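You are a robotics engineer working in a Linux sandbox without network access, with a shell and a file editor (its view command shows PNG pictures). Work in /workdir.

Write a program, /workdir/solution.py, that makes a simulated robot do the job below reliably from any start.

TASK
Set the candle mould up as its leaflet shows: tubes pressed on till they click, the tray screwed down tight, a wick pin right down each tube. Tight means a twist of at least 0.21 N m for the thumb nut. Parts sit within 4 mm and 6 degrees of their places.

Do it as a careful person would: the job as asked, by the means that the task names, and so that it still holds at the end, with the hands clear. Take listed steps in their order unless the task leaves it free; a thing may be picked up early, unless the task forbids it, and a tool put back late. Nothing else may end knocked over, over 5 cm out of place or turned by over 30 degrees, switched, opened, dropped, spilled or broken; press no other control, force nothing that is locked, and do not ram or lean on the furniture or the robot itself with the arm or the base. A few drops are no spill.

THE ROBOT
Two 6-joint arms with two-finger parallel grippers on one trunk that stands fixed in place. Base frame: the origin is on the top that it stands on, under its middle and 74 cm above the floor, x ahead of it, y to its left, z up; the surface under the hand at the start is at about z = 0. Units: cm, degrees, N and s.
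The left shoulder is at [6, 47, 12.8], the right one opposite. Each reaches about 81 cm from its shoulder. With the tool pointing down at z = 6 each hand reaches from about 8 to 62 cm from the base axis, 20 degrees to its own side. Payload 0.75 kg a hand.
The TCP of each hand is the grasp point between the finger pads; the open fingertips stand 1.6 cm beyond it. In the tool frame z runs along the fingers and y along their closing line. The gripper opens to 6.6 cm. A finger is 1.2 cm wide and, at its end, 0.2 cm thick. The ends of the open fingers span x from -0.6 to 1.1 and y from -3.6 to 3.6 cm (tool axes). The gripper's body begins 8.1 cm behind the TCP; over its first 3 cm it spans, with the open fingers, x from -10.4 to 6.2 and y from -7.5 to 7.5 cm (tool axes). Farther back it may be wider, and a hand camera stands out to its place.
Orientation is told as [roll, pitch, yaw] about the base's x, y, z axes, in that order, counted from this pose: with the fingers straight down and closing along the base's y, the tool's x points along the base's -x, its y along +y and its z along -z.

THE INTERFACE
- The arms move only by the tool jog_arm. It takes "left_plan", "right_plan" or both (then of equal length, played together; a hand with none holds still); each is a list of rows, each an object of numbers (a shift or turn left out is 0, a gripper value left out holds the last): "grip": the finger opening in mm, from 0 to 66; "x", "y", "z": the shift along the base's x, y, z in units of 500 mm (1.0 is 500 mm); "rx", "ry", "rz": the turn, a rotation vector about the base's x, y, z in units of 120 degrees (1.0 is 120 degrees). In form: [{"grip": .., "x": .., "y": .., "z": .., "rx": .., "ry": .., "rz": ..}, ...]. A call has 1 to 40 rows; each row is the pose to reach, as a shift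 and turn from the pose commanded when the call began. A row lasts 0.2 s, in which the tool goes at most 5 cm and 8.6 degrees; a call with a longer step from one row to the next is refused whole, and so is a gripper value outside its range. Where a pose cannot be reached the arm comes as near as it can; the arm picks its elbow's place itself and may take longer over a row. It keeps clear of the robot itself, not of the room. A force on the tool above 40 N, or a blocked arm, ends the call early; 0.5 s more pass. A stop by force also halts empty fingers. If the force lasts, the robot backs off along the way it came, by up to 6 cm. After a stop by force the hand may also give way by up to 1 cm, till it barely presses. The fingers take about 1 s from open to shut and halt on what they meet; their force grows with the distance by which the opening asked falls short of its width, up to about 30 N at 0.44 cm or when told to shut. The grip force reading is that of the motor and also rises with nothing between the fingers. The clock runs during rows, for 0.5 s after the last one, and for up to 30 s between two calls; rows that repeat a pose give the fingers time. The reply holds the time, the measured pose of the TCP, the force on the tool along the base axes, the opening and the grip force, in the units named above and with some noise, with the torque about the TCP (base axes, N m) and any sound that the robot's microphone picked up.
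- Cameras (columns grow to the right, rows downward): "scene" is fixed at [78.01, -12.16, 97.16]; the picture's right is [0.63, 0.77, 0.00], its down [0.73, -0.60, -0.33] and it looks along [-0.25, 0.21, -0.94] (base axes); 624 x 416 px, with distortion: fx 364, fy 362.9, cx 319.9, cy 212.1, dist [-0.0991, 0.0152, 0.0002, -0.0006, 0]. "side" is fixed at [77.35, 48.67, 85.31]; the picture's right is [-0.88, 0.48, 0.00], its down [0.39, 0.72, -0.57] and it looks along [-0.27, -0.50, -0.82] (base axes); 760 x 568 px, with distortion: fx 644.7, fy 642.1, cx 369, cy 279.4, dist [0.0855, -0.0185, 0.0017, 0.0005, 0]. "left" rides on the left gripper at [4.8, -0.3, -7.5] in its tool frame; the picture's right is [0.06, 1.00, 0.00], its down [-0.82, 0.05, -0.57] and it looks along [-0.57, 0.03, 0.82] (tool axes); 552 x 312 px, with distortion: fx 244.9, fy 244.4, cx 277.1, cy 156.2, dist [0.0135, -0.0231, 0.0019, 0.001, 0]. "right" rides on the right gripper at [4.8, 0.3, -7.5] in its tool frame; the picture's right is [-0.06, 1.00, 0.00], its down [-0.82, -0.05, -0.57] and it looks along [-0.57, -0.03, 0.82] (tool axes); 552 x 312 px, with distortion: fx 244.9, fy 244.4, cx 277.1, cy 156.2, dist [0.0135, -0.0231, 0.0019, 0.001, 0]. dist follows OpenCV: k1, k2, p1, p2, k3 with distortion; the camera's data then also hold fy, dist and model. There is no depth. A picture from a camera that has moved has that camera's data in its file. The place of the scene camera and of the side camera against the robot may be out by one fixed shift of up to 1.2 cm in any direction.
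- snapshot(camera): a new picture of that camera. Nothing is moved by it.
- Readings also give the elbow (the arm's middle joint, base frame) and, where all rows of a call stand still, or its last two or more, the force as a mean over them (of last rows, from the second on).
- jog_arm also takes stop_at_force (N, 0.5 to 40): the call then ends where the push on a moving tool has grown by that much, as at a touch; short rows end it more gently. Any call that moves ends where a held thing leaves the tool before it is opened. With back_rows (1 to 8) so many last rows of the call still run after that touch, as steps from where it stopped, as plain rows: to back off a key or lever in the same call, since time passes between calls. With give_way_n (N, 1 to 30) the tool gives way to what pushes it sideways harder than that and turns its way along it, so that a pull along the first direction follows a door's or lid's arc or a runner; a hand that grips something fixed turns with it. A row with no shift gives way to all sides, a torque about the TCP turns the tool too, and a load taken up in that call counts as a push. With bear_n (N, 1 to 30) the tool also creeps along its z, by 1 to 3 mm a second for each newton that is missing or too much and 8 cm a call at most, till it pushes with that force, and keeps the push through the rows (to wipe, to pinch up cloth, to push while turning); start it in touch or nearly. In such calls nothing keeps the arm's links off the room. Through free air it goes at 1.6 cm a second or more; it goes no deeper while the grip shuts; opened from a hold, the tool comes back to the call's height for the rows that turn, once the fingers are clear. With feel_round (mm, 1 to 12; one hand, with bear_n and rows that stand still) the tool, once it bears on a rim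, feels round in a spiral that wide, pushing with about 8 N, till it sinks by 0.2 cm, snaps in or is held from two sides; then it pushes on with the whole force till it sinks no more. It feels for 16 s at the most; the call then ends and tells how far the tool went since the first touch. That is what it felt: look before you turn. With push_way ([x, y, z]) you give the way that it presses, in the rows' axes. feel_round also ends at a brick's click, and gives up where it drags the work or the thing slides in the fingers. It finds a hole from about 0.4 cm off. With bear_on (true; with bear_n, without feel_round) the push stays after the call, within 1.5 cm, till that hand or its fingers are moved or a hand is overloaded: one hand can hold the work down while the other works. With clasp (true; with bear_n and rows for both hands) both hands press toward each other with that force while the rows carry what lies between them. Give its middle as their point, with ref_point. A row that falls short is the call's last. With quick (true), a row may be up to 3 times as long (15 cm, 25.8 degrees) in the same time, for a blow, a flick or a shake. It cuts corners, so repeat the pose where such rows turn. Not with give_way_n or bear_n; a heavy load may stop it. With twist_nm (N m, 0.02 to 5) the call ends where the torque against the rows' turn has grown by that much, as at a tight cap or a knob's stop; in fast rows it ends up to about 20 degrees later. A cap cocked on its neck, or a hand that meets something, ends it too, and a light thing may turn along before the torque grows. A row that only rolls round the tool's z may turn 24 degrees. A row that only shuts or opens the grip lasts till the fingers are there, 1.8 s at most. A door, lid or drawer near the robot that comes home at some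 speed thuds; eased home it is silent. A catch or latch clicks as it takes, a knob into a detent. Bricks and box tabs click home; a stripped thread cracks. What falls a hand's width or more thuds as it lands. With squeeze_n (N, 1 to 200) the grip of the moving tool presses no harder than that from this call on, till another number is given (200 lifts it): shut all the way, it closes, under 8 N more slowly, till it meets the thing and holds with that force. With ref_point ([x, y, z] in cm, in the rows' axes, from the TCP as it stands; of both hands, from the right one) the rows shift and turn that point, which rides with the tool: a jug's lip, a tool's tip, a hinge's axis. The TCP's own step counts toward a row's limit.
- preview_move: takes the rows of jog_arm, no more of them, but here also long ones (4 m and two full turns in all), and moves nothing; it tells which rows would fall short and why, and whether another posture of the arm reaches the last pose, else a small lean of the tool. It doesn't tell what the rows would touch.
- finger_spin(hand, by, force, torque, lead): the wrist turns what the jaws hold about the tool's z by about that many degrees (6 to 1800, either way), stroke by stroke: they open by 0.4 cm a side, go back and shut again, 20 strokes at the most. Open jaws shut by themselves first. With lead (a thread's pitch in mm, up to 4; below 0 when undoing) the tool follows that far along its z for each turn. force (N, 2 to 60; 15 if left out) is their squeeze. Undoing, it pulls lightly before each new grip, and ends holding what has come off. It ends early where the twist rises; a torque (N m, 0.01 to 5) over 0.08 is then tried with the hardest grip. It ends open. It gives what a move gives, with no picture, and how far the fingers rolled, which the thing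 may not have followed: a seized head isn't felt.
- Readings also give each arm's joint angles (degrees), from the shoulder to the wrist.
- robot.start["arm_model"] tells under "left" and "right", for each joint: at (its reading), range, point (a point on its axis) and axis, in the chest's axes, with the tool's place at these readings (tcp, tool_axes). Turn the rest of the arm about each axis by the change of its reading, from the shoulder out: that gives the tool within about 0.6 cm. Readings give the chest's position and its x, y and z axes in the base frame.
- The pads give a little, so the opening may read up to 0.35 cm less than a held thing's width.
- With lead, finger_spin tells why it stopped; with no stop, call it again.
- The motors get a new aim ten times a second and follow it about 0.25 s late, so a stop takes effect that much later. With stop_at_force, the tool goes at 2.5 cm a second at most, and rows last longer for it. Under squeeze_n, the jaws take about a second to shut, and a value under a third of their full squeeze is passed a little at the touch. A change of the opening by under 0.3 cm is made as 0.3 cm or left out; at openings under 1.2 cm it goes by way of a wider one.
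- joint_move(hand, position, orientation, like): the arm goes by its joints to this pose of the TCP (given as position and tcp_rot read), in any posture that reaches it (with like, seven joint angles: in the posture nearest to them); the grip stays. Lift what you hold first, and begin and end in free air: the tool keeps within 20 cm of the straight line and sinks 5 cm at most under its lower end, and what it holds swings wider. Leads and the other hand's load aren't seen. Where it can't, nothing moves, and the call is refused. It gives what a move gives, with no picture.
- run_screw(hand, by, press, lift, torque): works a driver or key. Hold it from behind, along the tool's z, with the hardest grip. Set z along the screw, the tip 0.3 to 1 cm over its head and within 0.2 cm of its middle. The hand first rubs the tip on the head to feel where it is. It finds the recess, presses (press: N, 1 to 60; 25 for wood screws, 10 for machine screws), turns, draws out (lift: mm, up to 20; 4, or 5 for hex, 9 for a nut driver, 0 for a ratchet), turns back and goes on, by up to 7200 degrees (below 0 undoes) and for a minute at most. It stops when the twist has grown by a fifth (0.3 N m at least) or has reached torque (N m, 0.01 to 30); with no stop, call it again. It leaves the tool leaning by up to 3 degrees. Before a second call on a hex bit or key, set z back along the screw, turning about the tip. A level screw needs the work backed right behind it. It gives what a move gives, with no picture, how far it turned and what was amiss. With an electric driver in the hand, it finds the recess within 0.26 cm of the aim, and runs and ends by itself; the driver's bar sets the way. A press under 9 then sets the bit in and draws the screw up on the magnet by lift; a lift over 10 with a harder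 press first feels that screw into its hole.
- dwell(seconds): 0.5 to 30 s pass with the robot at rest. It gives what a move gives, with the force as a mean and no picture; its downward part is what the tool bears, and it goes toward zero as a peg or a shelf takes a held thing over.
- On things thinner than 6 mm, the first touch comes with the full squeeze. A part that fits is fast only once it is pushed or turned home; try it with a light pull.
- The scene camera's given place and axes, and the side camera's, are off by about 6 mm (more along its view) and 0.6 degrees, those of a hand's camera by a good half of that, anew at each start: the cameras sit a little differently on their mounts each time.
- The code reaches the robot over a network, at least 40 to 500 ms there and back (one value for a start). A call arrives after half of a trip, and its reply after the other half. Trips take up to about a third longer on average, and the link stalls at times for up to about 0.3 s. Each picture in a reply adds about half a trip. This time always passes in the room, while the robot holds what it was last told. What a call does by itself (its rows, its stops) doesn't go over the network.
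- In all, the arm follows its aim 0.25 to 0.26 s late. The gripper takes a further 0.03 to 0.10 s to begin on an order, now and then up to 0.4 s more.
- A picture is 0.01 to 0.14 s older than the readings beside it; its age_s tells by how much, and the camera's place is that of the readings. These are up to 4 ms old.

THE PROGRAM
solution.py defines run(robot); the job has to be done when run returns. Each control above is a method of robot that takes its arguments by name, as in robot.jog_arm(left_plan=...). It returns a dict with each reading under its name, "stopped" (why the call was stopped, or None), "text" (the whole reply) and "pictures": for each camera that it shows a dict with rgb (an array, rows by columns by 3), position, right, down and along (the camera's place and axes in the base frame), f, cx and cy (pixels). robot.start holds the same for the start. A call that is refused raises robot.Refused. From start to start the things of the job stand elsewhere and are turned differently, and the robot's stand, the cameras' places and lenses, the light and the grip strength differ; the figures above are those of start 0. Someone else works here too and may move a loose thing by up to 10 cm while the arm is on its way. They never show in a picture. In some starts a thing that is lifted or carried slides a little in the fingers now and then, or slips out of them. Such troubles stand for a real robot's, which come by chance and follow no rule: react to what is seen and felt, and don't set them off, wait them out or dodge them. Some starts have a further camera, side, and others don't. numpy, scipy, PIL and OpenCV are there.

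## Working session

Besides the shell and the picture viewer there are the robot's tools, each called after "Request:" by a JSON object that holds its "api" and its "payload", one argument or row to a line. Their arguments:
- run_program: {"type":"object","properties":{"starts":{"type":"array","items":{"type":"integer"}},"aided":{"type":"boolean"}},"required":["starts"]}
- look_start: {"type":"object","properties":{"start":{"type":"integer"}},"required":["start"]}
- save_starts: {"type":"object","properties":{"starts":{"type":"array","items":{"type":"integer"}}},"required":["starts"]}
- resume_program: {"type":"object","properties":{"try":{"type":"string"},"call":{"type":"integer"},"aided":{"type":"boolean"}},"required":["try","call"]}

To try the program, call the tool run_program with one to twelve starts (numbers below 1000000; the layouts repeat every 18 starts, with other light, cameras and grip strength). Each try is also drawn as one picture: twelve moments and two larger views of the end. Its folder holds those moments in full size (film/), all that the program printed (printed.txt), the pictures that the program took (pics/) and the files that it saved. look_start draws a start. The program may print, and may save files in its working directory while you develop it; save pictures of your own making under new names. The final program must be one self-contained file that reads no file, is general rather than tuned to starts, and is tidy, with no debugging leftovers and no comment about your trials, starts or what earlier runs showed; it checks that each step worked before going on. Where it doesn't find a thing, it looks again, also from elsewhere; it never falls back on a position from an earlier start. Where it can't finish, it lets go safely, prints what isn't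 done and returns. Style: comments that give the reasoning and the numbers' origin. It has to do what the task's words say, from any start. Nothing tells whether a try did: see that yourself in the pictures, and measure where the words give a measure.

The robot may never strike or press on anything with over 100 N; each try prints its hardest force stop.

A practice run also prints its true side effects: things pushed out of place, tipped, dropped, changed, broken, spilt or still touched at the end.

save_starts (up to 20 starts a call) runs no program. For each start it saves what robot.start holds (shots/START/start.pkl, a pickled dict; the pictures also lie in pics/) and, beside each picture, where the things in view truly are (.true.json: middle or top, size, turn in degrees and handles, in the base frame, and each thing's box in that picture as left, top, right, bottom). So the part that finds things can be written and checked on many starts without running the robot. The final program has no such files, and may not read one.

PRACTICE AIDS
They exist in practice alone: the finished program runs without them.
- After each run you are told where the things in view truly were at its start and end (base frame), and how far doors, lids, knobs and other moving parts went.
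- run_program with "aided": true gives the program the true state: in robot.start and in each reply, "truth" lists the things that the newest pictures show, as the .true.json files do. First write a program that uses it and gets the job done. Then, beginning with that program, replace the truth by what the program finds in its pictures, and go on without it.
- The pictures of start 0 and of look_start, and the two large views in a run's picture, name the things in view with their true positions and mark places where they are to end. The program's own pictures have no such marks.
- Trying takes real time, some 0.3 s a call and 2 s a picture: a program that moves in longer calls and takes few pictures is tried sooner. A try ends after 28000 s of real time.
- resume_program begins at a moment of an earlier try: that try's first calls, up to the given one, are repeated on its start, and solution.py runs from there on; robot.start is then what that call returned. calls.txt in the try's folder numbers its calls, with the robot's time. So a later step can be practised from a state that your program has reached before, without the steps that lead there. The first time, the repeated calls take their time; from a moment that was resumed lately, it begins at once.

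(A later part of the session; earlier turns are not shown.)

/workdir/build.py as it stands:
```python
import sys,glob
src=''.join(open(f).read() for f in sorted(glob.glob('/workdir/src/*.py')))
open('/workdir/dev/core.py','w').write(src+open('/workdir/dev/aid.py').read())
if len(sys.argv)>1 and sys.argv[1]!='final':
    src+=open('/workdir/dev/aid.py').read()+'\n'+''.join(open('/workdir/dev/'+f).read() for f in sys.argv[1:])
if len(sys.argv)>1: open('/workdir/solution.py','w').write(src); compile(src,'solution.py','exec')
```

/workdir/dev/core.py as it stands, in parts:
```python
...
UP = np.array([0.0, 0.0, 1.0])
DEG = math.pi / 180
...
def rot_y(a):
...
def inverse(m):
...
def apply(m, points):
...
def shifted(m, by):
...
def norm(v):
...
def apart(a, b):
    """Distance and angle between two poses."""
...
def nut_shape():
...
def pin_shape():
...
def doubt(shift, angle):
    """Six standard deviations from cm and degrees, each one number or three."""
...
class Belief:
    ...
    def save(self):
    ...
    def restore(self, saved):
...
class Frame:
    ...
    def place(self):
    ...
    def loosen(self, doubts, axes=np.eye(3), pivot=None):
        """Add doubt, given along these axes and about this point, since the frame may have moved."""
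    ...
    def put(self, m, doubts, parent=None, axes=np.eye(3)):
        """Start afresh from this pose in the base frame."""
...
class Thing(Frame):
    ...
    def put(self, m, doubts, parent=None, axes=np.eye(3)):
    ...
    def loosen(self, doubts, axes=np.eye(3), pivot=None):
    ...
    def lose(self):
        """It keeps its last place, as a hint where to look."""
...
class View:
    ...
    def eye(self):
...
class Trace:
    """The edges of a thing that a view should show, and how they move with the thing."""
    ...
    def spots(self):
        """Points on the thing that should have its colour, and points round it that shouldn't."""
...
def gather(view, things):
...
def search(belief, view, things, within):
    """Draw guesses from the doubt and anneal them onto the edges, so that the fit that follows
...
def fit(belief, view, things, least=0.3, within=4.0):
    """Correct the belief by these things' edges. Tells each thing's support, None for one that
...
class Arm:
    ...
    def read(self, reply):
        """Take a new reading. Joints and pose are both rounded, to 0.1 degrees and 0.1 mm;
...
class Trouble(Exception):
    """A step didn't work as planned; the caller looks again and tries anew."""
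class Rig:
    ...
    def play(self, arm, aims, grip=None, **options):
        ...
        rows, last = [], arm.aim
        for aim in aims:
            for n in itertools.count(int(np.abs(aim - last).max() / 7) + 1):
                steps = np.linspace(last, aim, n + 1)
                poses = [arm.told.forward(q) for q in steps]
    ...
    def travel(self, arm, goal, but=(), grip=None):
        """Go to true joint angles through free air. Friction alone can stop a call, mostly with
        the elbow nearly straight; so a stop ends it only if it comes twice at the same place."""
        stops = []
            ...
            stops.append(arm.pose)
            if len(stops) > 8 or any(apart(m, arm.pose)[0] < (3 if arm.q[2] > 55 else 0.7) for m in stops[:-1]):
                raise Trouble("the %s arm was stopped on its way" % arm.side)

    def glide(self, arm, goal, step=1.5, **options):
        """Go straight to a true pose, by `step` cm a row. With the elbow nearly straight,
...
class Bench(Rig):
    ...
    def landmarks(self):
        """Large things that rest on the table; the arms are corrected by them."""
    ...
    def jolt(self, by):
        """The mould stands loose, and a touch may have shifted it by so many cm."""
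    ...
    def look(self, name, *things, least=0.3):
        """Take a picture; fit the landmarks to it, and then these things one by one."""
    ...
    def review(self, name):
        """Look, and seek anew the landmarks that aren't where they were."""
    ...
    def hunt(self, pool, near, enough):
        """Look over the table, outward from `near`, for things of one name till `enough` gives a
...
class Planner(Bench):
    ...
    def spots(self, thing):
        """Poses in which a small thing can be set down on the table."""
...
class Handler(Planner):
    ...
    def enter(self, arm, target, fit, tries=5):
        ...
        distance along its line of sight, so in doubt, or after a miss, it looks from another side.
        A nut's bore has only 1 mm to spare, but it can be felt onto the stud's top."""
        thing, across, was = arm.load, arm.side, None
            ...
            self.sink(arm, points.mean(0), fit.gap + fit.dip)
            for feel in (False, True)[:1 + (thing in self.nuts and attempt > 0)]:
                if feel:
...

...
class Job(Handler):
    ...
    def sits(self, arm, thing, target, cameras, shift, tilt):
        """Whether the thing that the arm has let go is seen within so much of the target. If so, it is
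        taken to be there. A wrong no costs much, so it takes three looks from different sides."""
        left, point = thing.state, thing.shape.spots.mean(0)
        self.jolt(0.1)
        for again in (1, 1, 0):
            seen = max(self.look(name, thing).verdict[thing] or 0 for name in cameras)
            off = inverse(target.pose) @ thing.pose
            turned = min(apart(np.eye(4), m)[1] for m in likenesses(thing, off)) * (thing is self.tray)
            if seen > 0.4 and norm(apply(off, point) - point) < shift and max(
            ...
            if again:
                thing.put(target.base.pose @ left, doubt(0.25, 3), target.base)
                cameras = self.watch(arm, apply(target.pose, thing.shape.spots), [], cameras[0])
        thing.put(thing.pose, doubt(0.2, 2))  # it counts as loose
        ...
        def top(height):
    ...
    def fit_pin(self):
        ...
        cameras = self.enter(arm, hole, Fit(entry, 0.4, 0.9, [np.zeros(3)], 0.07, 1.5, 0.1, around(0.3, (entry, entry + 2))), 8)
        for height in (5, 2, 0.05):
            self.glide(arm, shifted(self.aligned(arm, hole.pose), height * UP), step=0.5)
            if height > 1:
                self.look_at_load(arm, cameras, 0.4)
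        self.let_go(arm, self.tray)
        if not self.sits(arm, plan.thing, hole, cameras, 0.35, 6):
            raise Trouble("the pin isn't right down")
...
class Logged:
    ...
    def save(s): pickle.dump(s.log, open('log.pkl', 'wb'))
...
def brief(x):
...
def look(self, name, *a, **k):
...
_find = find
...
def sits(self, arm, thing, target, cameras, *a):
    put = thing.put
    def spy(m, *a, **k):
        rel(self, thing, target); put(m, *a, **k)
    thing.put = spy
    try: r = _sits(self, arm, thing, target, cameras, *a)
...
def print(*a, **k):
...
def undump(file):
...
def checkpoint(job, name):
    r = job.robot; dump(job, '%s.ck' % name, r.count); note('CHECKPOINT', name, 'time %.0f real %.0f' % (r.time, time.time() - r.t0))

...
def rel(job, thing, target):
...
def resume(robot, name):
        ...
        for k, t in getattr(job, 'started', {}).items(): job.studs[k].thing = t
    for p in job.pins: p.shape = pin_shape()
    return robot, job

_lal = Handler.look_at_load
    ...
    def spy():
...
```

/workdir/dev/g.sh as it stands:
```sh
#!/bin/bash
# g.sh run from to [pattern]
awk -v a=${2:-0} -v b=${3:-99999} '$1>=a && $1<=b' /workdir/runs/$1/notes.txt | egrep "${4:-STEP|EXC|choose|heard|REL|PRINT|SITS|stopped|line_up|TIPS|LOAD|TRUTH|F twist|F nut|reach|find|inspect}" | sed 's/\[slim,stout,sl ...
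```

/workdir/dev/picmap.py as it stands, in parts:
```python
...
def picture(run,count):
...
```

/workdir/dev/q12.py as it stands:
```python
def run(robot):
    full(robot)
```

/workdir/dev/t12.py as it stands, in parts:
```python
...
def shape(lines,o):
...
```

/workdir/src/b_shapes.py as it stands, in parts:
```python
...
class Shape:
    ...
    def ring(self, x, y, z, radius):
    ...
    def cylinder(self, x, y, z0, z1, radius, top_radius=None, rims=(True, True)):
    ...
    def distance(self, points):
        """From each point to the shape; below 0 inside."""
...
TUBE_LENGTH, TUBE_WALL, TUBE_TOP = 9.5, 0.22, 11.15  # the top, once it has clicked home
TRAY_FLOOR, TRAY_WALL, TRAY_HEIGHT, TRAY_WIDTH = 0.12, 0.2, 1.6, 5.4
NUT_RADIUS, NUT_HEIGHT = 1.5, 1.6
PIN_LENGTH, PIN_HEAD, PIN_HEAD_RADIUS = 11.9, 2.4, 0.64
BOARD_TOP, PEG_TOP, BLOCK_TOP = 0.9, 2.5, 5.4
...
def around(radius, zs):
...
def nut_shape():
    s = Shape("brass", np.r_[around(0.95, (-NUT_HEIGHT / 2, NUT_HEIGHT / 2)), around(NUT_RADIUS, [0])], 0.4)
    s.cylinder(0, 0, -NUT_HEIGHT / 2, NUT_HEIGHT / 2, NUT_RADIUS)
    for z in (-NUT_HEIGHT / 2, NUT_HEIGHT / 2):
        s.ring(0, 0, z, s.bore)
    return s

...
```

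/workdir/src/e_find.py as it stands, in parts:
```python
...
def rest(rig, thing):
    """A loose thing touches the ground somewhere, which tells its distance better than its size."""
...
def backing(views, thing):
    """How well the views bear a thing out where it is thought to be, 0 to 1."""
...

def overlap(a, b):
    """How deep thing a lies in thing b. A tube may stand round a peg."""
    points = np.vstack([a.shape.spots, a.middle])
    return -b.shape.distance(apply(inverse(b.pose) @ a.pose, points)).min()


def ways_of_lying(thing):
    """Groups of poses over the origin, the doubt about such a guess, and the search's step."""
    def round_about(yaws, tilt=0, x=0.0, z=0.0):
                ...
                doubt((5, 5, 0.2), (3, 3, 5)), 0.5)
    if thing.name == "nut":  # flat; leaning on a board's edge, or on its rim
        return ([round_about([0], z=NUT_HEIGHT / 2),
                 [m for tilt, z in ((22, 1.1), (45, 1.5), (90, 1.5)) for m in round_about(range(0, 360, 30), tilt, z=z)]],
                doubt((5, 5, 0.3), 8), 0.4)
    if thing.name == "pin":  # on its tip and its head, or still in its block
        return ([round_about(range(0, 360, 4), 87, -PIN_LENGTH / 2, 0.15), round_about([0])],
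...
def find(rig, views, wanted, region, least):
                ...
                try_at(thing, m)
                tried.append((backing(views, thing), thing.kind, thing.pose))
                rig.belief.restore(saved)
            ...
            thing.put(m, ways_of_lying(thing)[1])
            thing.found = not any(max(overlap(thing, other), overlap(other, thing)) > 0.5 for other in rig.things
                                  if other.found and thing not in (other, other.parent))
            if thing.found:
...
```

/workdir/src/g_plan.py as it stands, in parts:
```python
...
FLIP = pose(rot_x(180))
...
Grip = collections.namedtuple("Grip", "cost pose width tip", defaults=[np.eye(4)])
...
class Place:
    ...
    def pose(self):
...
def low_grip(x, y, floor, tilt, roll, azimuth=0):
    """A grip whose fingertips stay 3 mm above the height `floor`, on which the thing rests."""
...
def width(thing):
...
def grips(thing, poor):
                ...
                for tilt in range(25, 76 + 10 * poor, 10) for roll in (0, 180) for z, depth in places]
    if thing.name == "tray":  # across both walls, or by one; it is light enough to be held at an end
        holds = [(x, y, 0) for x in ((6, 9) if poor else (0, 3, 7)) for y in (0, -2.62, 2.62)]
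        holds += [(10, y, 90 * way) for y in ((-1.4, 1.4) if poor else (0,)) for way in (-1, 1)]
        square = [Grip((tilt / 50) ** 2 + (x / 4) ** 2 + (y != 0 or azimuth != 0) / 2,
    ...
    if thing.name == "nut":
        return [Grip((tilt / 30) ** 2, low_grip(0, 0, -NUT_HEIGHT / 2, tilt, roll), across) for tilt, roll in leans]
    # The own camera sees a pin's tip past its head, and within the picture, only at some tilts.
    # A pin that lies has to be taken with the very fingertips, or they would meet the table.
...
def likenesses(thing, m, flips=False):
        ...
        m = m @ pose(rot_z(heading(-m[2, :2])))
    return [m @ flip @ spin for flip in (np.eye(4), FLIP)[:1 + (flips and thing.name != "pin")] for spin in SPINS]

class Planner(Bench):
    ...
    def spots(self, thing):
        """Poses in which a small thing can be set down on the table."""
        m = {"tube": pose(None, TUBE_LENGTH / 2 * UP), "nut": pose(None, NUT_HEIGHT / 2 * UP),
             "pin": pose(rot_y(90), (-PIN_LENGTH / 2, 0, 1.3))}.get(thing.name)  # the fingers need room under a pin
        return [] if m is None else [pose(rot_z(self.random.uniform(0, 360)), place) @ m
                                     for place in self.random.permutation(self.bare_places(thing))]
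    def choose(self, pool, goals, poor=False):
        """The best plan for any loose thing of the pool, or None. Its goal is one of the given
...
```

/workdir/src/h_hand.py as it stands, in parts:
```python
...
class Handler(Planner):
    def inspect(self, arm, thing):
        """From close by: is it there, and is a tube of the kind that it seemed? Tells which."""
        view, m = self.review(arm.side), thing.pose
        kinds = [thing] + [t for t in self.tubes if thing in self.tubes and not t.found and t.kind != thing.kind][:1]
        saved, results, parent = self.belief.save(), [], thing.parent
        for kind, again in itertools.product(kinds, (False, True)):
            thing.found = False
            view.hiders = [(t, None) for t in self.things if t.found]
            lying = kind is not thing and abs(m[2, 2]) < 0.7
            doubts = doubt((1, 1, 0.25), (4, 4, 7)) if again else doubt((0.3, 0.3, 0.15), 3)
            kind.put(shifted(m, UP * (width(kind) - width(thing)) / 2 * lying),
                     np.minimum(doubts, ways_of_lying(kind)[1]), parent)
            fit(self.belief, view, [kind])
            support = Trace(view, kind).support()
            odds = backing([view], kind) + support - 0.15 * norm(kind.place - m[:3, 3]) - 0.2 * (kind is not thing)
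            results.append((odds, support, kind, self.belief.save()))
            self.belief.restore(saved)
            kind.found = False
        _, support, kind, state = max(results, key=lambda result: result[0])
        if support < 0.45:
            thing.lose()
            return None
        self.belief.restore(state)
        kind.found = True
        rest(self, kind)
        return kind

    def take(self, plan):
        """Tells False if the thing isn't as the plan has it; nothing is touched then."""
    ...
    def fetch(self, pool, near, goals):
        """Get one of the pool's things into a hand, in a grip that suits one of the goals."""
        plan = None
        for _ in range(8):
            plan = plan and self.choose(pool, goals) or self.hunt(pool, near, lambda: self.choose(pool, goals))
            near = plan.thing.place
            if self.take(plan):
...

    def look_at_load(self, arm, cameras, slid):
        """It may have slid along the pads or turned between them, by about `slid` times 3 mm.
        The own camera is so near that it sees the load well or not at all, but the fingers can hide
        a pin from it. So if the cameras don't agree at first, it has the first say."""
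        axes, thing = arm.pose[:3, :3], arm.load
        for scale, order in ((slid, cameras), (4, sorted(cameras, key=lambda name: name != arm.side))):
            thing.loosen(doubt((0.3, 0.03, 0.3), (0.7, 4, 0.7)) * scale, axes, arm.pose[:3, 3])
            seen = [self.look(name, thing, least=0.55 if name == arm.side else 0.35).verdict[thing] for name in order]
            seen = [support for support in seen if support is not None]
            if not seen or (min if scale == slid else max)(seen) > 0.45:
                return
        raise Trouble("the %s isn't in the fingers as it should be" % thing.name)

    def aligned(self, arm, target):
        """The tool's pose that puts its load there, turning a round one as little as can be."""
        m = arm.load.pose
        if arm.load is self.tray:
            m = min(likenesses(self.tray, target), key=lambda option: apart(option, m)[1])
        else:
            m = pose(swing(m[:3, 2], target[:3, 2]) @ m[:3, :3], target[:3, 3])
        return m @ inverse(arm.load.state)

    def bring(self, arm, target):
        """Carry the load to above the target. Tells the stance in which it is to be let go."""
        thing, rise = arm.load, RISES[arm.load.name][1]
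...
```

```bash
cd /workdir; python3 - <<'E'
def sub(f,a,b):
    s=open(f).read(); assert s.count(a)==1,(f,a,s.count(a)); open(f,'w').write(s.replace(a,b))
sub('src/b_shapes.py','NUT_RADIUS, NUT_HEIGHT = 1.5, 1.6\n','NUT_RADIUS, NUT_HEIGHT, HUB_RADIUS, HUB_HEIGHT = 1.5, 1.6, 0.8, 0.5  # a wheel, with a hub under it\n')
sub('src/b_shapes.py','''    s = Shape("brass", np.r_[around(0.95, (-NUT_HEIGHT / 2, NUT_HEIGHT / 2)), around(NUT_RADIUS, [0])], 0.4)
    s.cylinder(0, 0, -NUT_HEIGHT / 2, NUT_HEIGHT / 2, NUT_RADIUS)
    for z in (-NUT_HEIGHT / 2, NUT_HEIGHT / 2):
        s.ring(0, 0, z, s.bore)
''','''    top, waist = NUT_HEIGHT / 2, HUB_HEIGHT - NUT_HEIGHT / 2
    s = Shape("brass", np.r_[around(1.05, (waist, top)), around(NUT_RADIUS, [(waist + top) / 2])], 0.4)
    s.cylinder(0, 0, -top, waist, HUB_RADIUS, rims=(True, False))
    s.cylinder(0, 0, waist, top, NUT_RADIUS)
    for z in (-top, top):
        s.ring(0, 0, z, s.bore)
''')
sub('src/e_find.py','''    if thing.name == "nut":  # flat; leaning on a board's edge, or on its rim
        return ([round_about([0], z=NUT_HEIGHT / 2),
                 [m for tilt, z in ((22, 1.1), (45, 1.5), (90, 1.5)) for m in round_about(range(0, 360, 30), tilt, z=z)]],
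                doubt((5, 5, 0.3), 8), 0.4)
''','''    if thing.name == "nut":  # flat, either way up; leaning on a board's edge, or on its rim
        leans = ((15, 1.0), (42, 1.25), (90, 1.5), (155, 1.35))  # the tilt, and the middle's height
        return ([round_about([0], tilt, z=NUT_HEIGHT / 2) for tilt in (0, 180)]
                + [[m for tilt, z in leans for m in round_about(range(0, 360, 30), tilt, z=z)]],
                doubt((5, 5, 0.3), 8), 0.4)
''')
sub('src/g_plan.py','''    if thing.name == "tray":  # across both walls, or by one; it is light enough to be held at an end
        holds = [(x, y, 0) for x in ((6, 9) if poor else (0, 3, 7)) for y in (0, -2.62, 2.62)]
''','''    if thing.name == "tray":  # across both walls or by one, but not where a fingertip would catch in a large hole
        holds = [(x, y, 0) for x in ((6.5, 9) if poor else (0, 5.2, 7.5)) for y in (0, -2.62, 2.62)]
''')
sub('src/g_plan.py','''        return [Grip((tilt / 30) ** 2, low_grip(0, 0, -NUT_HEIGHT / 2, tilt, roll), across) for tilt, roll in leans]
''','''        return [Grip((tilt / 30) ** 2 + (side is FLIP), side @ low_grip(0, 0, -NUT_HEIGHT / 2, tilt, roll), across)
                for tilt, roll in leans * (not poor) for side in (np.eye(4), FLIP)[:1 + upside_down(thing)]]
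''')
sub('src/g_plan.py','''range(1 + 0)''' if 0 else '''[:1 + (flips and thing.name != "pin")]''','''[:1 + (flips and thing.name == "tube")]''')
sub('src/g_plan.py','''        """Poses in which a small thing can be set down on the table."""
        m = {"tube": pose(None, TUBE_LENGTH / 2 * UP), "nut": pose(None, NUT_HEIGHT / 2 * UP),
             "pin": pose(rot_y(90), (-PIN_LENGTH / 2, 0, 1.3))}.get(thing.name)  # the fingers need room under a pin
''','''        """Poses in which a small thing can be set down on the table. A nut is turned over in two
        quarter turns, by way of its rim; the fingers need room under a pin."""
        m = {"tube": pose(None, TUBE_LENGTH / 2 * UP), "pin": pose(rot_y(90), (-PIN_LENGTH / 2, 0, 1.3)),
             "nut": pose(rot_y(90), NUT_RADIUS * UP) if upside_down(thing) else pose(None, NUT_HEIGHT / 2 * UP)
             }.get(thing.name)
''')
sub('src/e_find.py','''def ways_of_lying(thing):''','''def upside_down(thing):
    return thing.name == "nut" and bool(thing.pose[2, 2] < -0.5)


def ways_of_lying(thing):''')
sub('src/e_find.py','''tried.append((backing(views, thing), thing.kind, thing.pose))''','''tried.append((backing(views, thing) * (1 - 0.15 * upside_down(thing)), thing.kind, thing.pose))''')

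s=open('src/h_hand.py').read()
a=s.index('    def inspect('); b=s.index('    def take(')
s=s[:a]+'''    def inspect(self, arm, thing):
        """From close by: is it there, a tube of the kind and a nut the way up that it seemed?
        Tells the thing that is there."""
        view, m = self.review(arm.side), thing.pose
        guesses = [(thing, m)] + [(thing, m @ FLIP)] * (thing in self.nuts)
        guesses += [(t, shifted(m, UP * (width(t) - width(thing)) / 2 * (abs(m[2, 2]) < 0.7))) for t in self.tubes
                    if thing in self.tubes and not t.found and t.kind != thing.kind][:1]
        saved, results, parent = self.belief.save(), [], thing.parent
        for (kind, at), doubts in itertools.product(guesses, (doubt((0.3, 0.3, 0.15), 3), doubt((1, 1, 0.25), (4, 4, 7)))):
            thing.found = False
            view.hiders = [(t, None) for t in self.things if t.found]
            kind.put(at, np.minimum(doubts, ways_of_lying(kind)[1]), parent)
            fit(self.belief, view, [kind])
            support = Trace(view, kind).support()
            odds = backing([view], kind) + support - 0.15 * norm(kind.place - m[:3, 3])
            results.append((odds - 0.2 * (kind is not thing or upside_down(kind)), support, kind, self.belief.save()))
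            self.belief.restore(saved)
            kind.found = False
        _, support, kind, state = max(results, key=lambda result: result[0])
        if support < 0.45:
            thing.lose()
            return None
        self.belief.restore(state)
        kind.found = True
        rest(self, kind)
        return kind

'''+s[b:]
a=s.index('    def look_at_load('); b=s.index('    def aligned(')
s=s[:a]+'''    def look_at_load(self, arm, cameras, slid):
        """It may have slid along the pads or turned between them, by about `slid` times 3 mm. If
        a picture doesn't bear that out, the other has the first say, and then the load is sought
        farther off. One camera alone is easily fooled, so a far guess has to suit them all better."""
        thing, views, results = arm.load, [self.look(name) for name in cameras], []
        saved, was = self.belief.save(), thing.state
        near, far = doubt((0.3, 0.03, 0.3), (0.7, 4, 0.7)) * slid, doubt((0.7, 0.12, 0.7), (2.5, 14, 2.5))
        for doubts, order in itertools.product((near, far), (views, views[::-1])[:len(views)]):
            self.belief.restore(saved)
            thing.loosen(doubts, arm.pose[:3, :3], arm.pose[:3, 3])
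            for view in order:  # the own camera is so near that it sees the load well or not at all
                fit(self.belief, view, [thing], 0.55 if view.camera.parent is arm else 0.35)
            seen = [trace.support() for view in views for trace in gather(view, [thing])[0]] or [1]
            if doubts is near and min(seen) > 0.55:
                return
            moved, turned = apart(np.eye(4), thing.state @ inverse(was))
            odds = np.mean(seen) - 0.08 * (doubts is far) - 0.1 * moved - 0.005 * turned
            results.append((odds, max(seen), self.belief.save()))
        _, support, state = max(results, key=lambda result: result[0])
        self.belief.restore(state)
        if support < 0.45:
            raise Trouble("the %s isn't in the fingers as it should be" % thing.name)

'''+s[b:]
open('src/h_hand.py','w').write(s)
sub('src/h_hand.py','''        """Get one of the pool's things into a hand, in a grip that suits one of the goals."""
        plan = None
        for _ in range(8):
            plan = plan and self.choose(pool, goals) or self.hunt(pool, near, lambda: self.choose(pool, goals))
''','''        """Get one of the pool's things into a hand, in a grip that suits one of the goals. One
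        that lies loose on the mould is in the way, so it comes first."""
        plan = None
        for _ in range(8):
            astray = [thing for thing in pool if thing.found and self.foot.shape.distance(
                apply(inverse(self.foot.pose), [thing.place * (1, 1, 0) + UP]))[0] < 0]
            plan = (self.choose(astray, goals) or plan and self.choose(pool, goals)
                    or self.hunt(pool, near, lambda: self.choose(pool, goals)))
''')
E
python3 build.py; cat dev/t36.py; ls runs/040_start4[146]/*.pk | wc -l
```

```text
from world import *
import core
core.note=lambda *a: None
what=sys.argv[2]
for s in range(int(sys.argv[1]),18,2):
    t0=time.time(); out=[]
    if 't' in what:
        j=world(s,0); out.append('T '+desc(j.choose([j.tray],[j.deck])))
    if 'n' in what:
        j=world(s,1)
        for st in j.studs:
            p=j.choose(j.nuts,[st]); out.append('N '+desc(p)+(' det' if p and not p.goal.base else ''))
    if 'p' in what:
        j=world(s,3)
        for k in range(4):
            p=j.choose(j.pins,[h for h in j.holes if not h.thing]); out.append('%s'%desc(p)+(' det' if p and not p.goal.base else ''))
            if not p or not p.goal.base: break
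            p.thing.put(p.goal.pose,doubt(.01,.01),j.tray); p.goal.thing=p.thing
    print('%2d'%s,' | '.join(out),'%.0fs'%(time.time()-t0),flush=True)
41
```

```bash
cd /workdir; python3 - <<'E'
def sub(f,a,b):
    s=open(f).read(); assert s.count(a)==1,(f,a,s.count(a)); open(f,'w').write(s.replace(a,b))
sub('src/i_job.py','''        left, point = thing.state, thing.shape.spots.mean(0)
        self.jolt(0.1)
        for again in (1, 1, 0):
            seen =''','''        left, point = thing.state, thing.shape.spots.mean(0)
        self.jolt(0.1)
        for again in (1, 1, 0):
            thing.put(target.base.pose @ left, np.zeros(6), target.base)
            thing.loosen(doubt(0.2, tilt), pivot=apply(thing.pose, point))
            seen =''')
sub('src/i_job.py','''                thing.put(target.base.pose @ left, doubt(0.25, 3), target.base)
                cameras''','''                cameras''')
sub('src/i_job.py','''        for height in (5, 2, 0.05):
            self.glide(arm, shifted(self.aligned(arm, hole.pose), height * UP), step=0.5)
            if height > 1:
''','''        for height in (5, 2, 1.5, 0.05):  # it is set upright before its tip comes to the funnel
            self.glide(arm, shifted(self.aligned(arm, hole.pose), height * UP), step=0.5)
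            if height >= 2:
''')
sub('src/h_hand.py','''        A nut's bore has only 1 mm to spare, but it can be felt onto the stud's top."""''','''        A nut, whose bore has only 1 mm to spare, or a tube can then also be felt into place."""''')
sub('src/h_hand.py','''[:1 + (thing in self.nuts and attempt > 0)]''','''[:1 + (attempt >= {"nut": 1, "tube": 2}.get(thing.name, tries))]''')
sub('src/d_arm.py','''            for n in itertools.count(int(np.abs(aim - last).max() / 7) + 1):
''','''            pace = 7 if min(aim[2], last[2]) > 45 else 2.5  # degrees a row; see `strain`
            for n in itertools.count(int(np.abs(aim - last).max() / pace) + 1):
''')
sub('src/d_arm.py','''        the elbow nearly straight; so a stop ends it only if it comes twice at the same place."""''','''        the elbow nearly straight; so stops end it only if they come again at the same place."""''')
sub('src/d_arm.py','''            if len(stops) > 8 or any(apart(m, arm.pose)[0] < (3 if arm.q[2] > 55 else 0.7) for m in stops[:-1]):
''','''            near, earlier = (3, stops[:-1]) if arm.q[2] > 55 else (0.7, stops[:-2])
            if len(stops) > 10 or any(apart(m, arm.pose)[0] < near for m in earlier):
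''')
s=open('dev/aid.py').read()
s=s.replace('''    def spy(m, *a, **k):
        rel(self, thing, target); put(m, *a, **k)
''','''    def spy(m, *a, **k):
        rel(self, thing, target); put(m, *a, **k)
''').replace("    for p in job.pins: p.shape = pin_shape()\n","    for p in job.pins: p.shape = pin_shape()\n    for p in job.nuts: p.shape = nut_shape()\n")
open('dev/aid.py','w').write(s)
E
python3 build.py
cat > dev/t44.py <<'E'
# pins: what sits() would measure, from the last two pictures before a checkpoint
from core import *
import core,glob,re
from picmap import picture
core.note=lambda *a:None
for run in sys.argv[1:]:
    L=open('../runs/%s/notes.txt'%run).read().split('\n')
    for i,l in enumerate(L):
        if 'REL pin' in l and 'SITS True' in L[i+1] and 'CHECKPOINT' in L[i+2]:
            c=int(l.split()[0]); job,_=undump('../runs/%s/c%04d.ck'%(run,c))
            goal=[m for m in L[:i] if 'height pin' in m][-1]; x=float(re.search(r'@\[\s*(\S+)',goal)[1])
            hole=min(job.holes,key=lambda h:abs(h.at[0,3]-x)); pin=hole.thing
            views=[job.view(L[j].split()[2],picture(run,int(L[j].split()[0]))) for j in (i-2,i-1)]
            out=[]; saved=job.belief.save()
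            for pv,sh,ti in ((10.85,.2,6),(9.5,(.05,.05,.3),6)):
                job.belief.restore(saved); job.jolt(.1)
                pin.put(hole.pose,np.zeros(6),job.tray); pin.loosen(doubt(sh,ti),pivot=apply(pin.pose,(0,0,pv)))
                s=[]
                for v in views:
                    fit(job.belief,v,job.landmarks()); s.append(fit(job.belief,v,[pin])[pin])
                off=inverse(hole.pose)@pin.pose; p=np.array([0,0,11.9])
                out.append('%s top %s tilt %s'%(np.round(np.array(s,float),2),apply(off,p)-p,np.round(off[:2,2]/DEG,1)))
            print(run[4:],c,' | '.join(out),flush=True)
E
cd dev; (python3 t44.py 040_start44 040_start46 040_start37 > /tmp/a.txt 2>&1 &  python3 t44.py 040_start41 040_start47 040_start49 > /tmp/b.txt 2>&1; wait); cat /tmp/a.txt /tmp/b.txt
```

```text
start44 1228 [0.62 0.68] top [ 0.02  0.07 -0.1 ] tilt [-0.4  1. ] | [0.51 0.76] top [ 0.04  0.05 -0.12] tilt [0.9 0.5]
start44 1296 [0.52 0.7 ] top [ 0.38  0.17 -0.04] tilt [9.2 3.7] | [0.55 0.71] top [ 0.39  0.17 -0.03] tilt [9.3 3.7]
start44 1363 [0.68 0.81] top [ 0.02 -0.06 -0.16] tilt [-0.1 -0.6] | [0.68 0.81] top [ 0.02 -0.06 -0.16] tilt [ 0.  -0.7]
start46 1283 [0.73 0.72] top [ 0.    0.04 -0.1 ] tilt [0.5 2. ] | [0.73 0.72] top [ 0.    0.05 -0.1 ] tilt [0.2 1.9]
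start46 1338 [0.63 0.78] top [ 0.12  0.01 -0.16] tilt [1.  2.1] | [0.7  0.72] top [ 0.05 -0.03 -0.23] tilt [-1.5 -1.5]
start46 1396 [0.73 0.8 ] top [ 0.04 -0.08 -0.13] tilt [-0.  1.] | [0.73 0.82] top [ 0.03 -0.08 -0.13] tilt [0.1 0.3]
start37 851 [0.69 0.8 ] top [ 0.06 -0.11  0.11] tilt [ 1.8 -0.5] | [0.75 0.78] top [ 0.03 -0.11  0.05] tilt [ 1.4 -1.5]
start37 907 [0.69 0.83] top [-0.01 -0.06 -0.2 ] tilt [-0.3  2.4] | [0.71 0.78] top [ 0.   -0.06 -0.19] tilt [0.1 1.3]
start37 963 [0.68 0.73] top [ 0.02 -0.02 -0.2 ] tilt [ 0.1 -1.1] | [0.66 0.73] top [ 0.02 -0.02 -0.2 ] tilt [ 0.2 -0.9]
start41 1004 [0.72 0.66] top [ 0.08 -0.14 -0.08] tilt [-0.9 -1.6] | [0.73 0.74] top [ 0.07 -0.14 -0.08] tilt [ 0.3 -2.3]
start41 1057 [0.83 0.69] top [ 0.03 -0.14 -0.07] tilt [-1.  -1.5] | [0.85 0.7 ] top [ 0.03 -0.14 -0.07] tilt [-0.3 -2.1]
start41 1124 [0.78 0.78] top [ 0.01 -0.   -0.18] tilt [-0.   1.2] | [0.76 0.78] top [ 0.02 -0.01 -0.19] tilt [1.  0.5]
start47 930 [0.74 0.77] top [ 0.02 -0.05 -0.2 ] tilt [1.2 1.1] | [0.74 0.76] top [ 0.02 -0.06 -0.2 ] tilt [ 0.2 -0.6]
start47 995 [0.73 0.63] top [-0.05 -0.05 -0.1 ] tilt [-0.6  1.2] | [0.75 0.66] top [-0.04 -0.06 -0.1 ] tilt [-0.6 -0.7]
start47 1080 [0.66 0.76] top [ 0.03 -0.02 -0.12] tilt [-0.2  2. ] | [0.67 0.77] top [ 0.02 -0.03 -0.13] tilt [ 0.1 -1. ]
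start49 927 [0.65 0.81] top [-0.09 -0.02 -0.06] tilt [-0.5 -0.5] | [0.7  0.81] top [-0.09 -0.04 -0.06] tilt [-1.1 -1. ]
start49 981 [0.7  0.83] top [ 0.02 -0.02 -0.11] tilt [ 1.  -1.4] | [0.72 0.83] top [ 0.02 -0.02 -0.11] tilt [ 0.8 -1.3]
start49 1056 [0.81 0.79] top [ 0.04  0.   -0.14] tilt [ 0.2 -2. ] | [0.81 0.83] top [ 0.04  0.02 -0.15] tilt [ 0.5 -0.1]
```

```bash
cd /workdir; sed -i 's/cameras, 0.35, 6):/cameras, 0.35, 5):/' src/i_job.py; python3 build.py; cat > dev/t45.py <<'E'
from core import *
import core,glob,re
from picmap import picture
core.note=lambda *a:None
for run in sys.argv[1:]:
    L=open('../runs/%s/notes.txt'%run).read().split('\n')
    for i,l in enumerate(L):
        if 'find [nut' in l:
            c=int(l.split()[0])
            try: job,(views,wanted,region,least)=undump('../runs/%s/find%04d.pk'%(run,c))
            except Exception as e: continue
            for n in job.nuts: n.shape=nut_shape()
            t0=time.time(); tried=core._find(job,views,wanted,region,least)
            print(run[4:],c,'old',re.findall(r"'(\[.*?\]/\d+)'",l))
            for n in wanted:
                if n.found:
                    near=[(s,m[2,2]<-.5) for s,k,m in tried if norm(m[:3,3]-n.place)<1.5]
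                    print('     new',brief(n.pose),'up %.2f down %.2f'%tuple(max([s for s,f in near if f==w]+[0]) for w in (False,True)),'%.0fs'%(time.time()-t0),flush=True)
E
cd dev; (python3 t45.py 040_start44 040_start46 040_start37 > /tmp/a.txt 2>&1 &  python3 t45.py 040_start41 040_start47 040_start49 > /tmp/b.txt 2>&1; wait); cat /tmp/a.txt /tmp/b.txt
```

```text
start44 536 old ['[48.75 34.29  1.  ]/171', '[51.93 27.9   1.54]/138']
     new [48.73 34.31  0.9 ]/171 up 0.67 down 0.42 5s
     new [48.73 34.31  0.9 ]/171 up 0.67 down 0.42 5s
     new [48.73 34.31  0.9 ]/170 up 0.67 down 0.42 5s
start44 851 old ['[48.76 34.29  0.85]/178', '[54.93 13.5  12.59]/162']
     new [48.82 34.24  0.86]/176 up 0.68 down 0.43 5s
     new [48.86 34.25  0.86]/177 up 0.68 down 0.43 5s
start44 891 old []
     new [54.34 13.42 12.31]/176 up 0.67 down 0.28 5s
start46 314 old ['[44.46 36.75  0.82]/178', '[63.03 20.06  0.91]/168']
     new [44.53 36.71  0.81]/177 up 0.76 down 0.46 5s
     new [44.53 36.72  0.81]/177 up 0.76 down 0.46 5s
     new [44.53 36.71  0.81]/177 up 0.76 down 0.46 5s
start46 594 old ['[62.99 20.14  0.87]/170']
     new [44.6  12.84 12.28]/174 up 0.50 down 0.14 5s
     new [63.   20.16  1.16]/140 up 0.49 down 0.29 5s
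start46 604 old ['[63.01 20.24  0.79]/176']
     new [63.04 20.19  1.03]/176 up 0.45 down 0.32 4s
     new [62.94 20.18  0.91]/170 up 0.45 down 0.32 4s
start46 614 old ['[62.96 20.25  0.82]/172', '[62.99 20.28  1.23]/162']
     new [63.05 20.22  1.05]/176 up 0.46 down 0.33 5s
     new [63.06 20.1   1.19]/145 up 0.46 down 0.33 5s
start46 626 old ['[62.96 20.28  0.84]/173']
     new [62.86 20.29  0.72]/171 up 0.38 down 0.28 5s
     new [62.88 20.29  0.71]/172 up 0.38 down 0.28 5s
start46 652 old []
     new [44.57 12.98 12.3 ]/176 up 0.64 down 0.28 5s
start46 662 old ['[25.11 35.2   0.91]/177']
     new [25.13 35.22  0.87]/177 up 0.71 down 0.39 4s
     new [25.14 35.22  0.87]/177 up 0.71 down 0.39 4s
start46 917 old ['[54.99 45.72  0.83]/179']
     new [55.02 45.69  0.82]/178 up 0.71 down 0.45 4s
     new [55.02 45.7   0.82]/178 up 0.71 down 0.45 4s
start37 330 old ['[50.64 25.77  1.82]/176', '[60.47 36.86  0.75]/174']
     new [50.7  25.73  1.79]/174 up 0.69 down 0.40 5s
     new [50.7  25.73  1.79]/174 up 0.69 down 0.40 5s
     new [50.7  25.73  1.8 ]/173 up 0.69 down 0.40 5s
start37 556 old ['[60.42 36.82  1.48]/140']
     new [60.47 36.87  1.23]/139 up 0.49 down 0.29 5s
start41 363 old ['[56.11 33.6   1.71]/179', '[62.58 36.13  1.48]/143']
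     new [56.12 33.59  1.7 ]/179 up 0.64 down 0.38 5s
     new [56.12 33.6   1.7 ]/179 up 0.64 down 0.38 5s
     new [56.12 33.59  1.71]/178 up 0.64 down 0.38 5s
start41 582 old ['[62.34 36.19  0.98]/160']
     new [62.56 36.12  1.16]/146 up 0.50 down 0.29 5s
     new [62.56 36.09  1.16]/146 up 0.50 down 0.29 5s
start41 594 old ['[62.44 36.08  1.2 ]/151']
     new [62.53 36.17  1.26]/135 up 0.52 down 0.33 5s
     new [62.68 36.09  1.17]/145 up 0.52 down 0.33 5s
start41 602 old ['[62.42 36.19  0.97]/160']
     new [62.56 36.07  1.13]/145 up 0.46 down 0.32 4s
     new [62.6  36.07  1.14]/146 up 0.46 down 0.32 4s
start41 648 old []
start47 372 old ['[56.66 33.63  1.79]/176', '[60.14 25.18  1.52]/136']
     new [56.72 33.63  1.76]/174 up 0.64 down 0.42 5s
     new [56.72 33.63  1.76]/174 up 0.64 down 0.42 5s
     new [56.72 33.62  1.77]/174 up 0.64 down 0.42 5s
start47 636 old ['[60.14 25.28  1.49]/135']
     new [60.22 25.23  1.27]/136 up 0.46 down 0.24 4s
     new [60.44 25.2   0.86]/169 up 0.46 down 0.24 4s
start49 401 old ['[56.15 38.27  1.69]/179', '[61.3  29.21  0.83]/177']
     new [61.28 29.15  0.8 ]/178 up 0.68 down 0.39 5s
     new [61.28 29.16  0.8 ]/178 up 0.68 down 0.39 5s
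     new [61.28 29.15  0.8 ]/178 up 0.68 down 0.39 5s
start49 643 old ['[61.32 29.19  0.86]/177']
     new [61.26 29.16  0.8 ]/178 up 0.71 down 0.48 4s
     new [61.27 29.16  0.8 ]/178 up 0.71 down 0.48 4s
```

```bash
cd /workdir; python3 - <<'E'
def sub(f,a,b):
    s=open(f).read(); assert s.count(a)==1,(f,a,s.count(a)); open(f,'w').write(s.replace(a,b))
sub('src/e_find.py','''def overlap(a, b):
    """How deep thing a lies in thing b. A tube may stand round a peg."""
    points = np.vstack([a.shape.spots, a.middle])
    return -b.shape.distance(apply(inverse(b.pose) @ a.pose, points)).min()
''','''def clash(a, b):
    """Whether thing a lies deeper in b than the fits can err, or is b again. A tube may stand round a peg."""
    points = apply(inverse(b.pose) @ a.pose, np.vstack([a.shape.spots, a.middle]))
    return b.shape.distance(points).min() < -0.5 or a.name == b.name and norm(points[-1] - b.middle) < 1.7
''')
sub('src/e_find.py','''            thing.found = not any(max(overlap(thing, other), overlap(other, thing)) > 0.5 for other in rig.things
''','''            thing.found = not any(clash(thing, other) or clash(other, thing) for other in rig.things
''')
E
python3 build.py; cd dev; (python3 t45.py 040_start44 040_start46 040_start37 > /tmp/a.txt 2>&1 &  python3 t45.py 040_start41 040_start47 040_start49 > /tmp/b.txt 2>&1; wait); cat /tmp/a.txt /tmp/b.txt; W=150 ./g.sh 040_start44 876 915 'PRINT|find|choose|stop|inspect|look.*nut|travel'
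```

```text
start44 536 old ['[48.75 34.29  1.  ]/171', '[51.93 27.9   1.54]/138']
     new [48.73 34.3   0.9 ]/171 up 0.67 down 0.42 5s
     new [51.85 27.82  1.2 ]/138 up 0.61 down 0.26 5s
start44 851 old ['[48.76 34.29  0.85]/178', '[54.93 13.5  12.59]/162']
     new [48.82 34.24  0.86]/176 up 0.68 down 0.43 4s
start44 891 old []
start46 314 old ['[44.46 36.75  0.82]/178', '[63.03 20.06  0.91]/168']
     new [44.56 36.72  0.81]/177 up 0.76 down 0.46 5s
     new [62.92 19.94  0.97]/154 up 0.43 down 0.29 5s
start46 594 old ['[62.99 20.14  0.87]/170']
     new [63.   20.16  1.16]/140 up 0.49 down 0.29 5s
start46 604 old ['[63.01 20.24  0.79]/176']
     new [63.03 20.17  1.03]/176 up 0.45 down 0.32 5s
start46 614 old ['[62.96 20.25  0.82]/172', '[62.99 20.28  1.23]/162']
     new [63.04 20.23  1.05]/176 up 0.46 down 0.33 5s
start46 626 old ['[62.96 20.28  0.84]/173']
     new [62.86 20.29  0.71]/171 up 0.38 down 0.28 5s
start46 652 old []
start46 662 old ['[25.11 35.2   0.91]/177']
     new [25.15 35.21  0.88]/177 up 0.71 down 0.39 4s
start46 917 old ['[54.99 45.72  0.83]/179']
     new [55.02 45.69  0.82]/178 up 0.71 down 0.45 4s
start37 330 old ['[50.64 25.77  1.82]/176', '[60.47 36.86  0.75]/174']
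     new [50.73 25.7   1.8 ]/174 up 0.69 down 0.40 4s
     new [60.49 36.81  1.23]/139 up 0.49 down 0.30 4s
start37 556 old ['[60.42 36.82  1.48]/140']
     new [60.47 36.87  1.23]/139 up 0.49 down 0.29 4s
start41 363 old ['[56.11 33.6   1.71]/179', '[62.58 36.13  1.48]/143']
     new [56.13 33.59  1.7 ]/179 up 0.64 down 0.38 5s
     new [62.4  36.15  1.18]/141 up 0.48 down 0.29 5s
start41 582 old ['[62.34 36.19  0.98]/160']
     new [62.56 36.12  1.16]/146 up 0.50 down 0.29 4s
start41 594 old ['[62.44 36.08  1.2 ]/151']
     new [62.53 36.17  1.26]/135 up 0.52 down 0.33 4s
start41 602 old ['[62.42 36.19  0.97]/160']
     new [62.56 36.07  1.13]/145 up 0.46 down 0.32 4s
start41 648 old []
start47 372 old ['[56.66 33.63  1.79]/176', '[60.14 25.18  1.52]/136']
     new [56.74 33.64  1.76]/174 up 0.64 down 0.42 5s
     new [60.21 25.2   1.28]/135 up 0.47 down 0.27 5s
start47 636 old ['[60.14 25.28  1.49]/135']
     new [60.2  25.23  1.26]/136 up 0.46 down 0.24 5s
start49 401 old ['[56.15 38.27  1.69]/179', '[61.3  29.21  0.83]/177']
     new [61.27 29.15  0.8 ]/178 up 0.68 down 0.39 5s
     new [56.14 38.27  1.68]/179 up 0.65 down 0.36 5s
start49 643 old ['[61.32 29.19  0.86]/177']
     new [61.26 29.16  0.8 ]/178 up 0.71 down 0.48 5s
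 877 travel left [ 25.2 32.3 51.7 19.9 79.9 149.8] -> None (13.4s)
 878 inspect left nut -> nut (0.7s)
 880 look left foot 0.78 tray 0.94 pinB 0.95 nut 0.73
 884 < jog_arm {} stopped in row 7 (left hand): the held thing left the tool; the commanded pose is now the measured one
 884 PRINT Trouble: the nut slipped out of the fingers
 890 travel left [ 16.3 14. 75.8 23. 59.3 111.9] -> None (2.5s)
 891 find [nut] [43. 79. 10. 46.] -> [None] [' 0.68', ' 0.66', ' 0.66', ' 0.13', ' 0.11'] (2.5s)
 891 choose [nut,nut,nut] [@[-13.1 0. 13. ]] True -> Plan(11.8 right nut take 10.1 [54.54 0.06 13.49]/40 give 0.0 [ 54.64 -13.09 14.3 ]/40) goal @[-13
 891 choose [nut,nut,nut] -> Plan(11.8 right nut take 10.1 [54.54 0.06 13.49]/40 give 0.0 [ 54.64 -13.09 14.3 ]/40) goal @[-13.1 0. 13. ] (2.2s)
 894 travel right [43.5 37.2 48.8 1.4 54.2 -2.2] -> None (7.1s)
 895 inspect right nut -> nut (0.9s)
 897 look right foot 0.27 tray 0.62 pinB 0.78 nut 0.84
 906 look right foot 0.30 tray 0.69 pinB 0.75 nut 0.67
 908 travel right [ 24.9 30.6 63.2 35. 61.6 -60.4] -> None (6.3s)
 910 travel left [34.6 36.8 56.1 72. 46.1 97.2] -> None (5.4s)
 912 look left foot 0.82 tray 0.86 tubeB 0.85 nut 0.62
 913 look right foot 0.90 tray 0.81 pinB 0.86 nut 0.67
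```

```bash
cd /workdir; ls; wc -l src/*.py; cat build.py; cat q12.py; nproc
```

```text
build.py
dev
kin0.py
pics
runs
shots
solution.py
src
start0
view
   176 src/a_geom.py
   253 src/b_shapes.py
   452 src/c_vision.py
   426 src/d_arm.py
   142 src/e_find.py
   133 src/f_bench.py
   195 src/g_plan.py
   227 src/h_hand.py
   303 src/i_job.py
  2307 total
import sys,glob
src=''.join(open(f).read() for f in sorted(glob.glob('/workdir/src/*.py')))
open('/workdir/dev/core.py','w').write(src+open('/workdir/dev/aid.py').read())
if len(sys.argv)>1 and sys.argv[1]!='final':
    src+=open('/workdir/dev/aid.py').read()+'\n'+''.join(open('/workdir/dev/'+f).read() for f in sys.argv[1:])
if len(sys.argv)>1: open('/workdir/solution.py','w').write(src); compile(src,'solution.py','exec')
2cat: q12.py: No such file or directory
```

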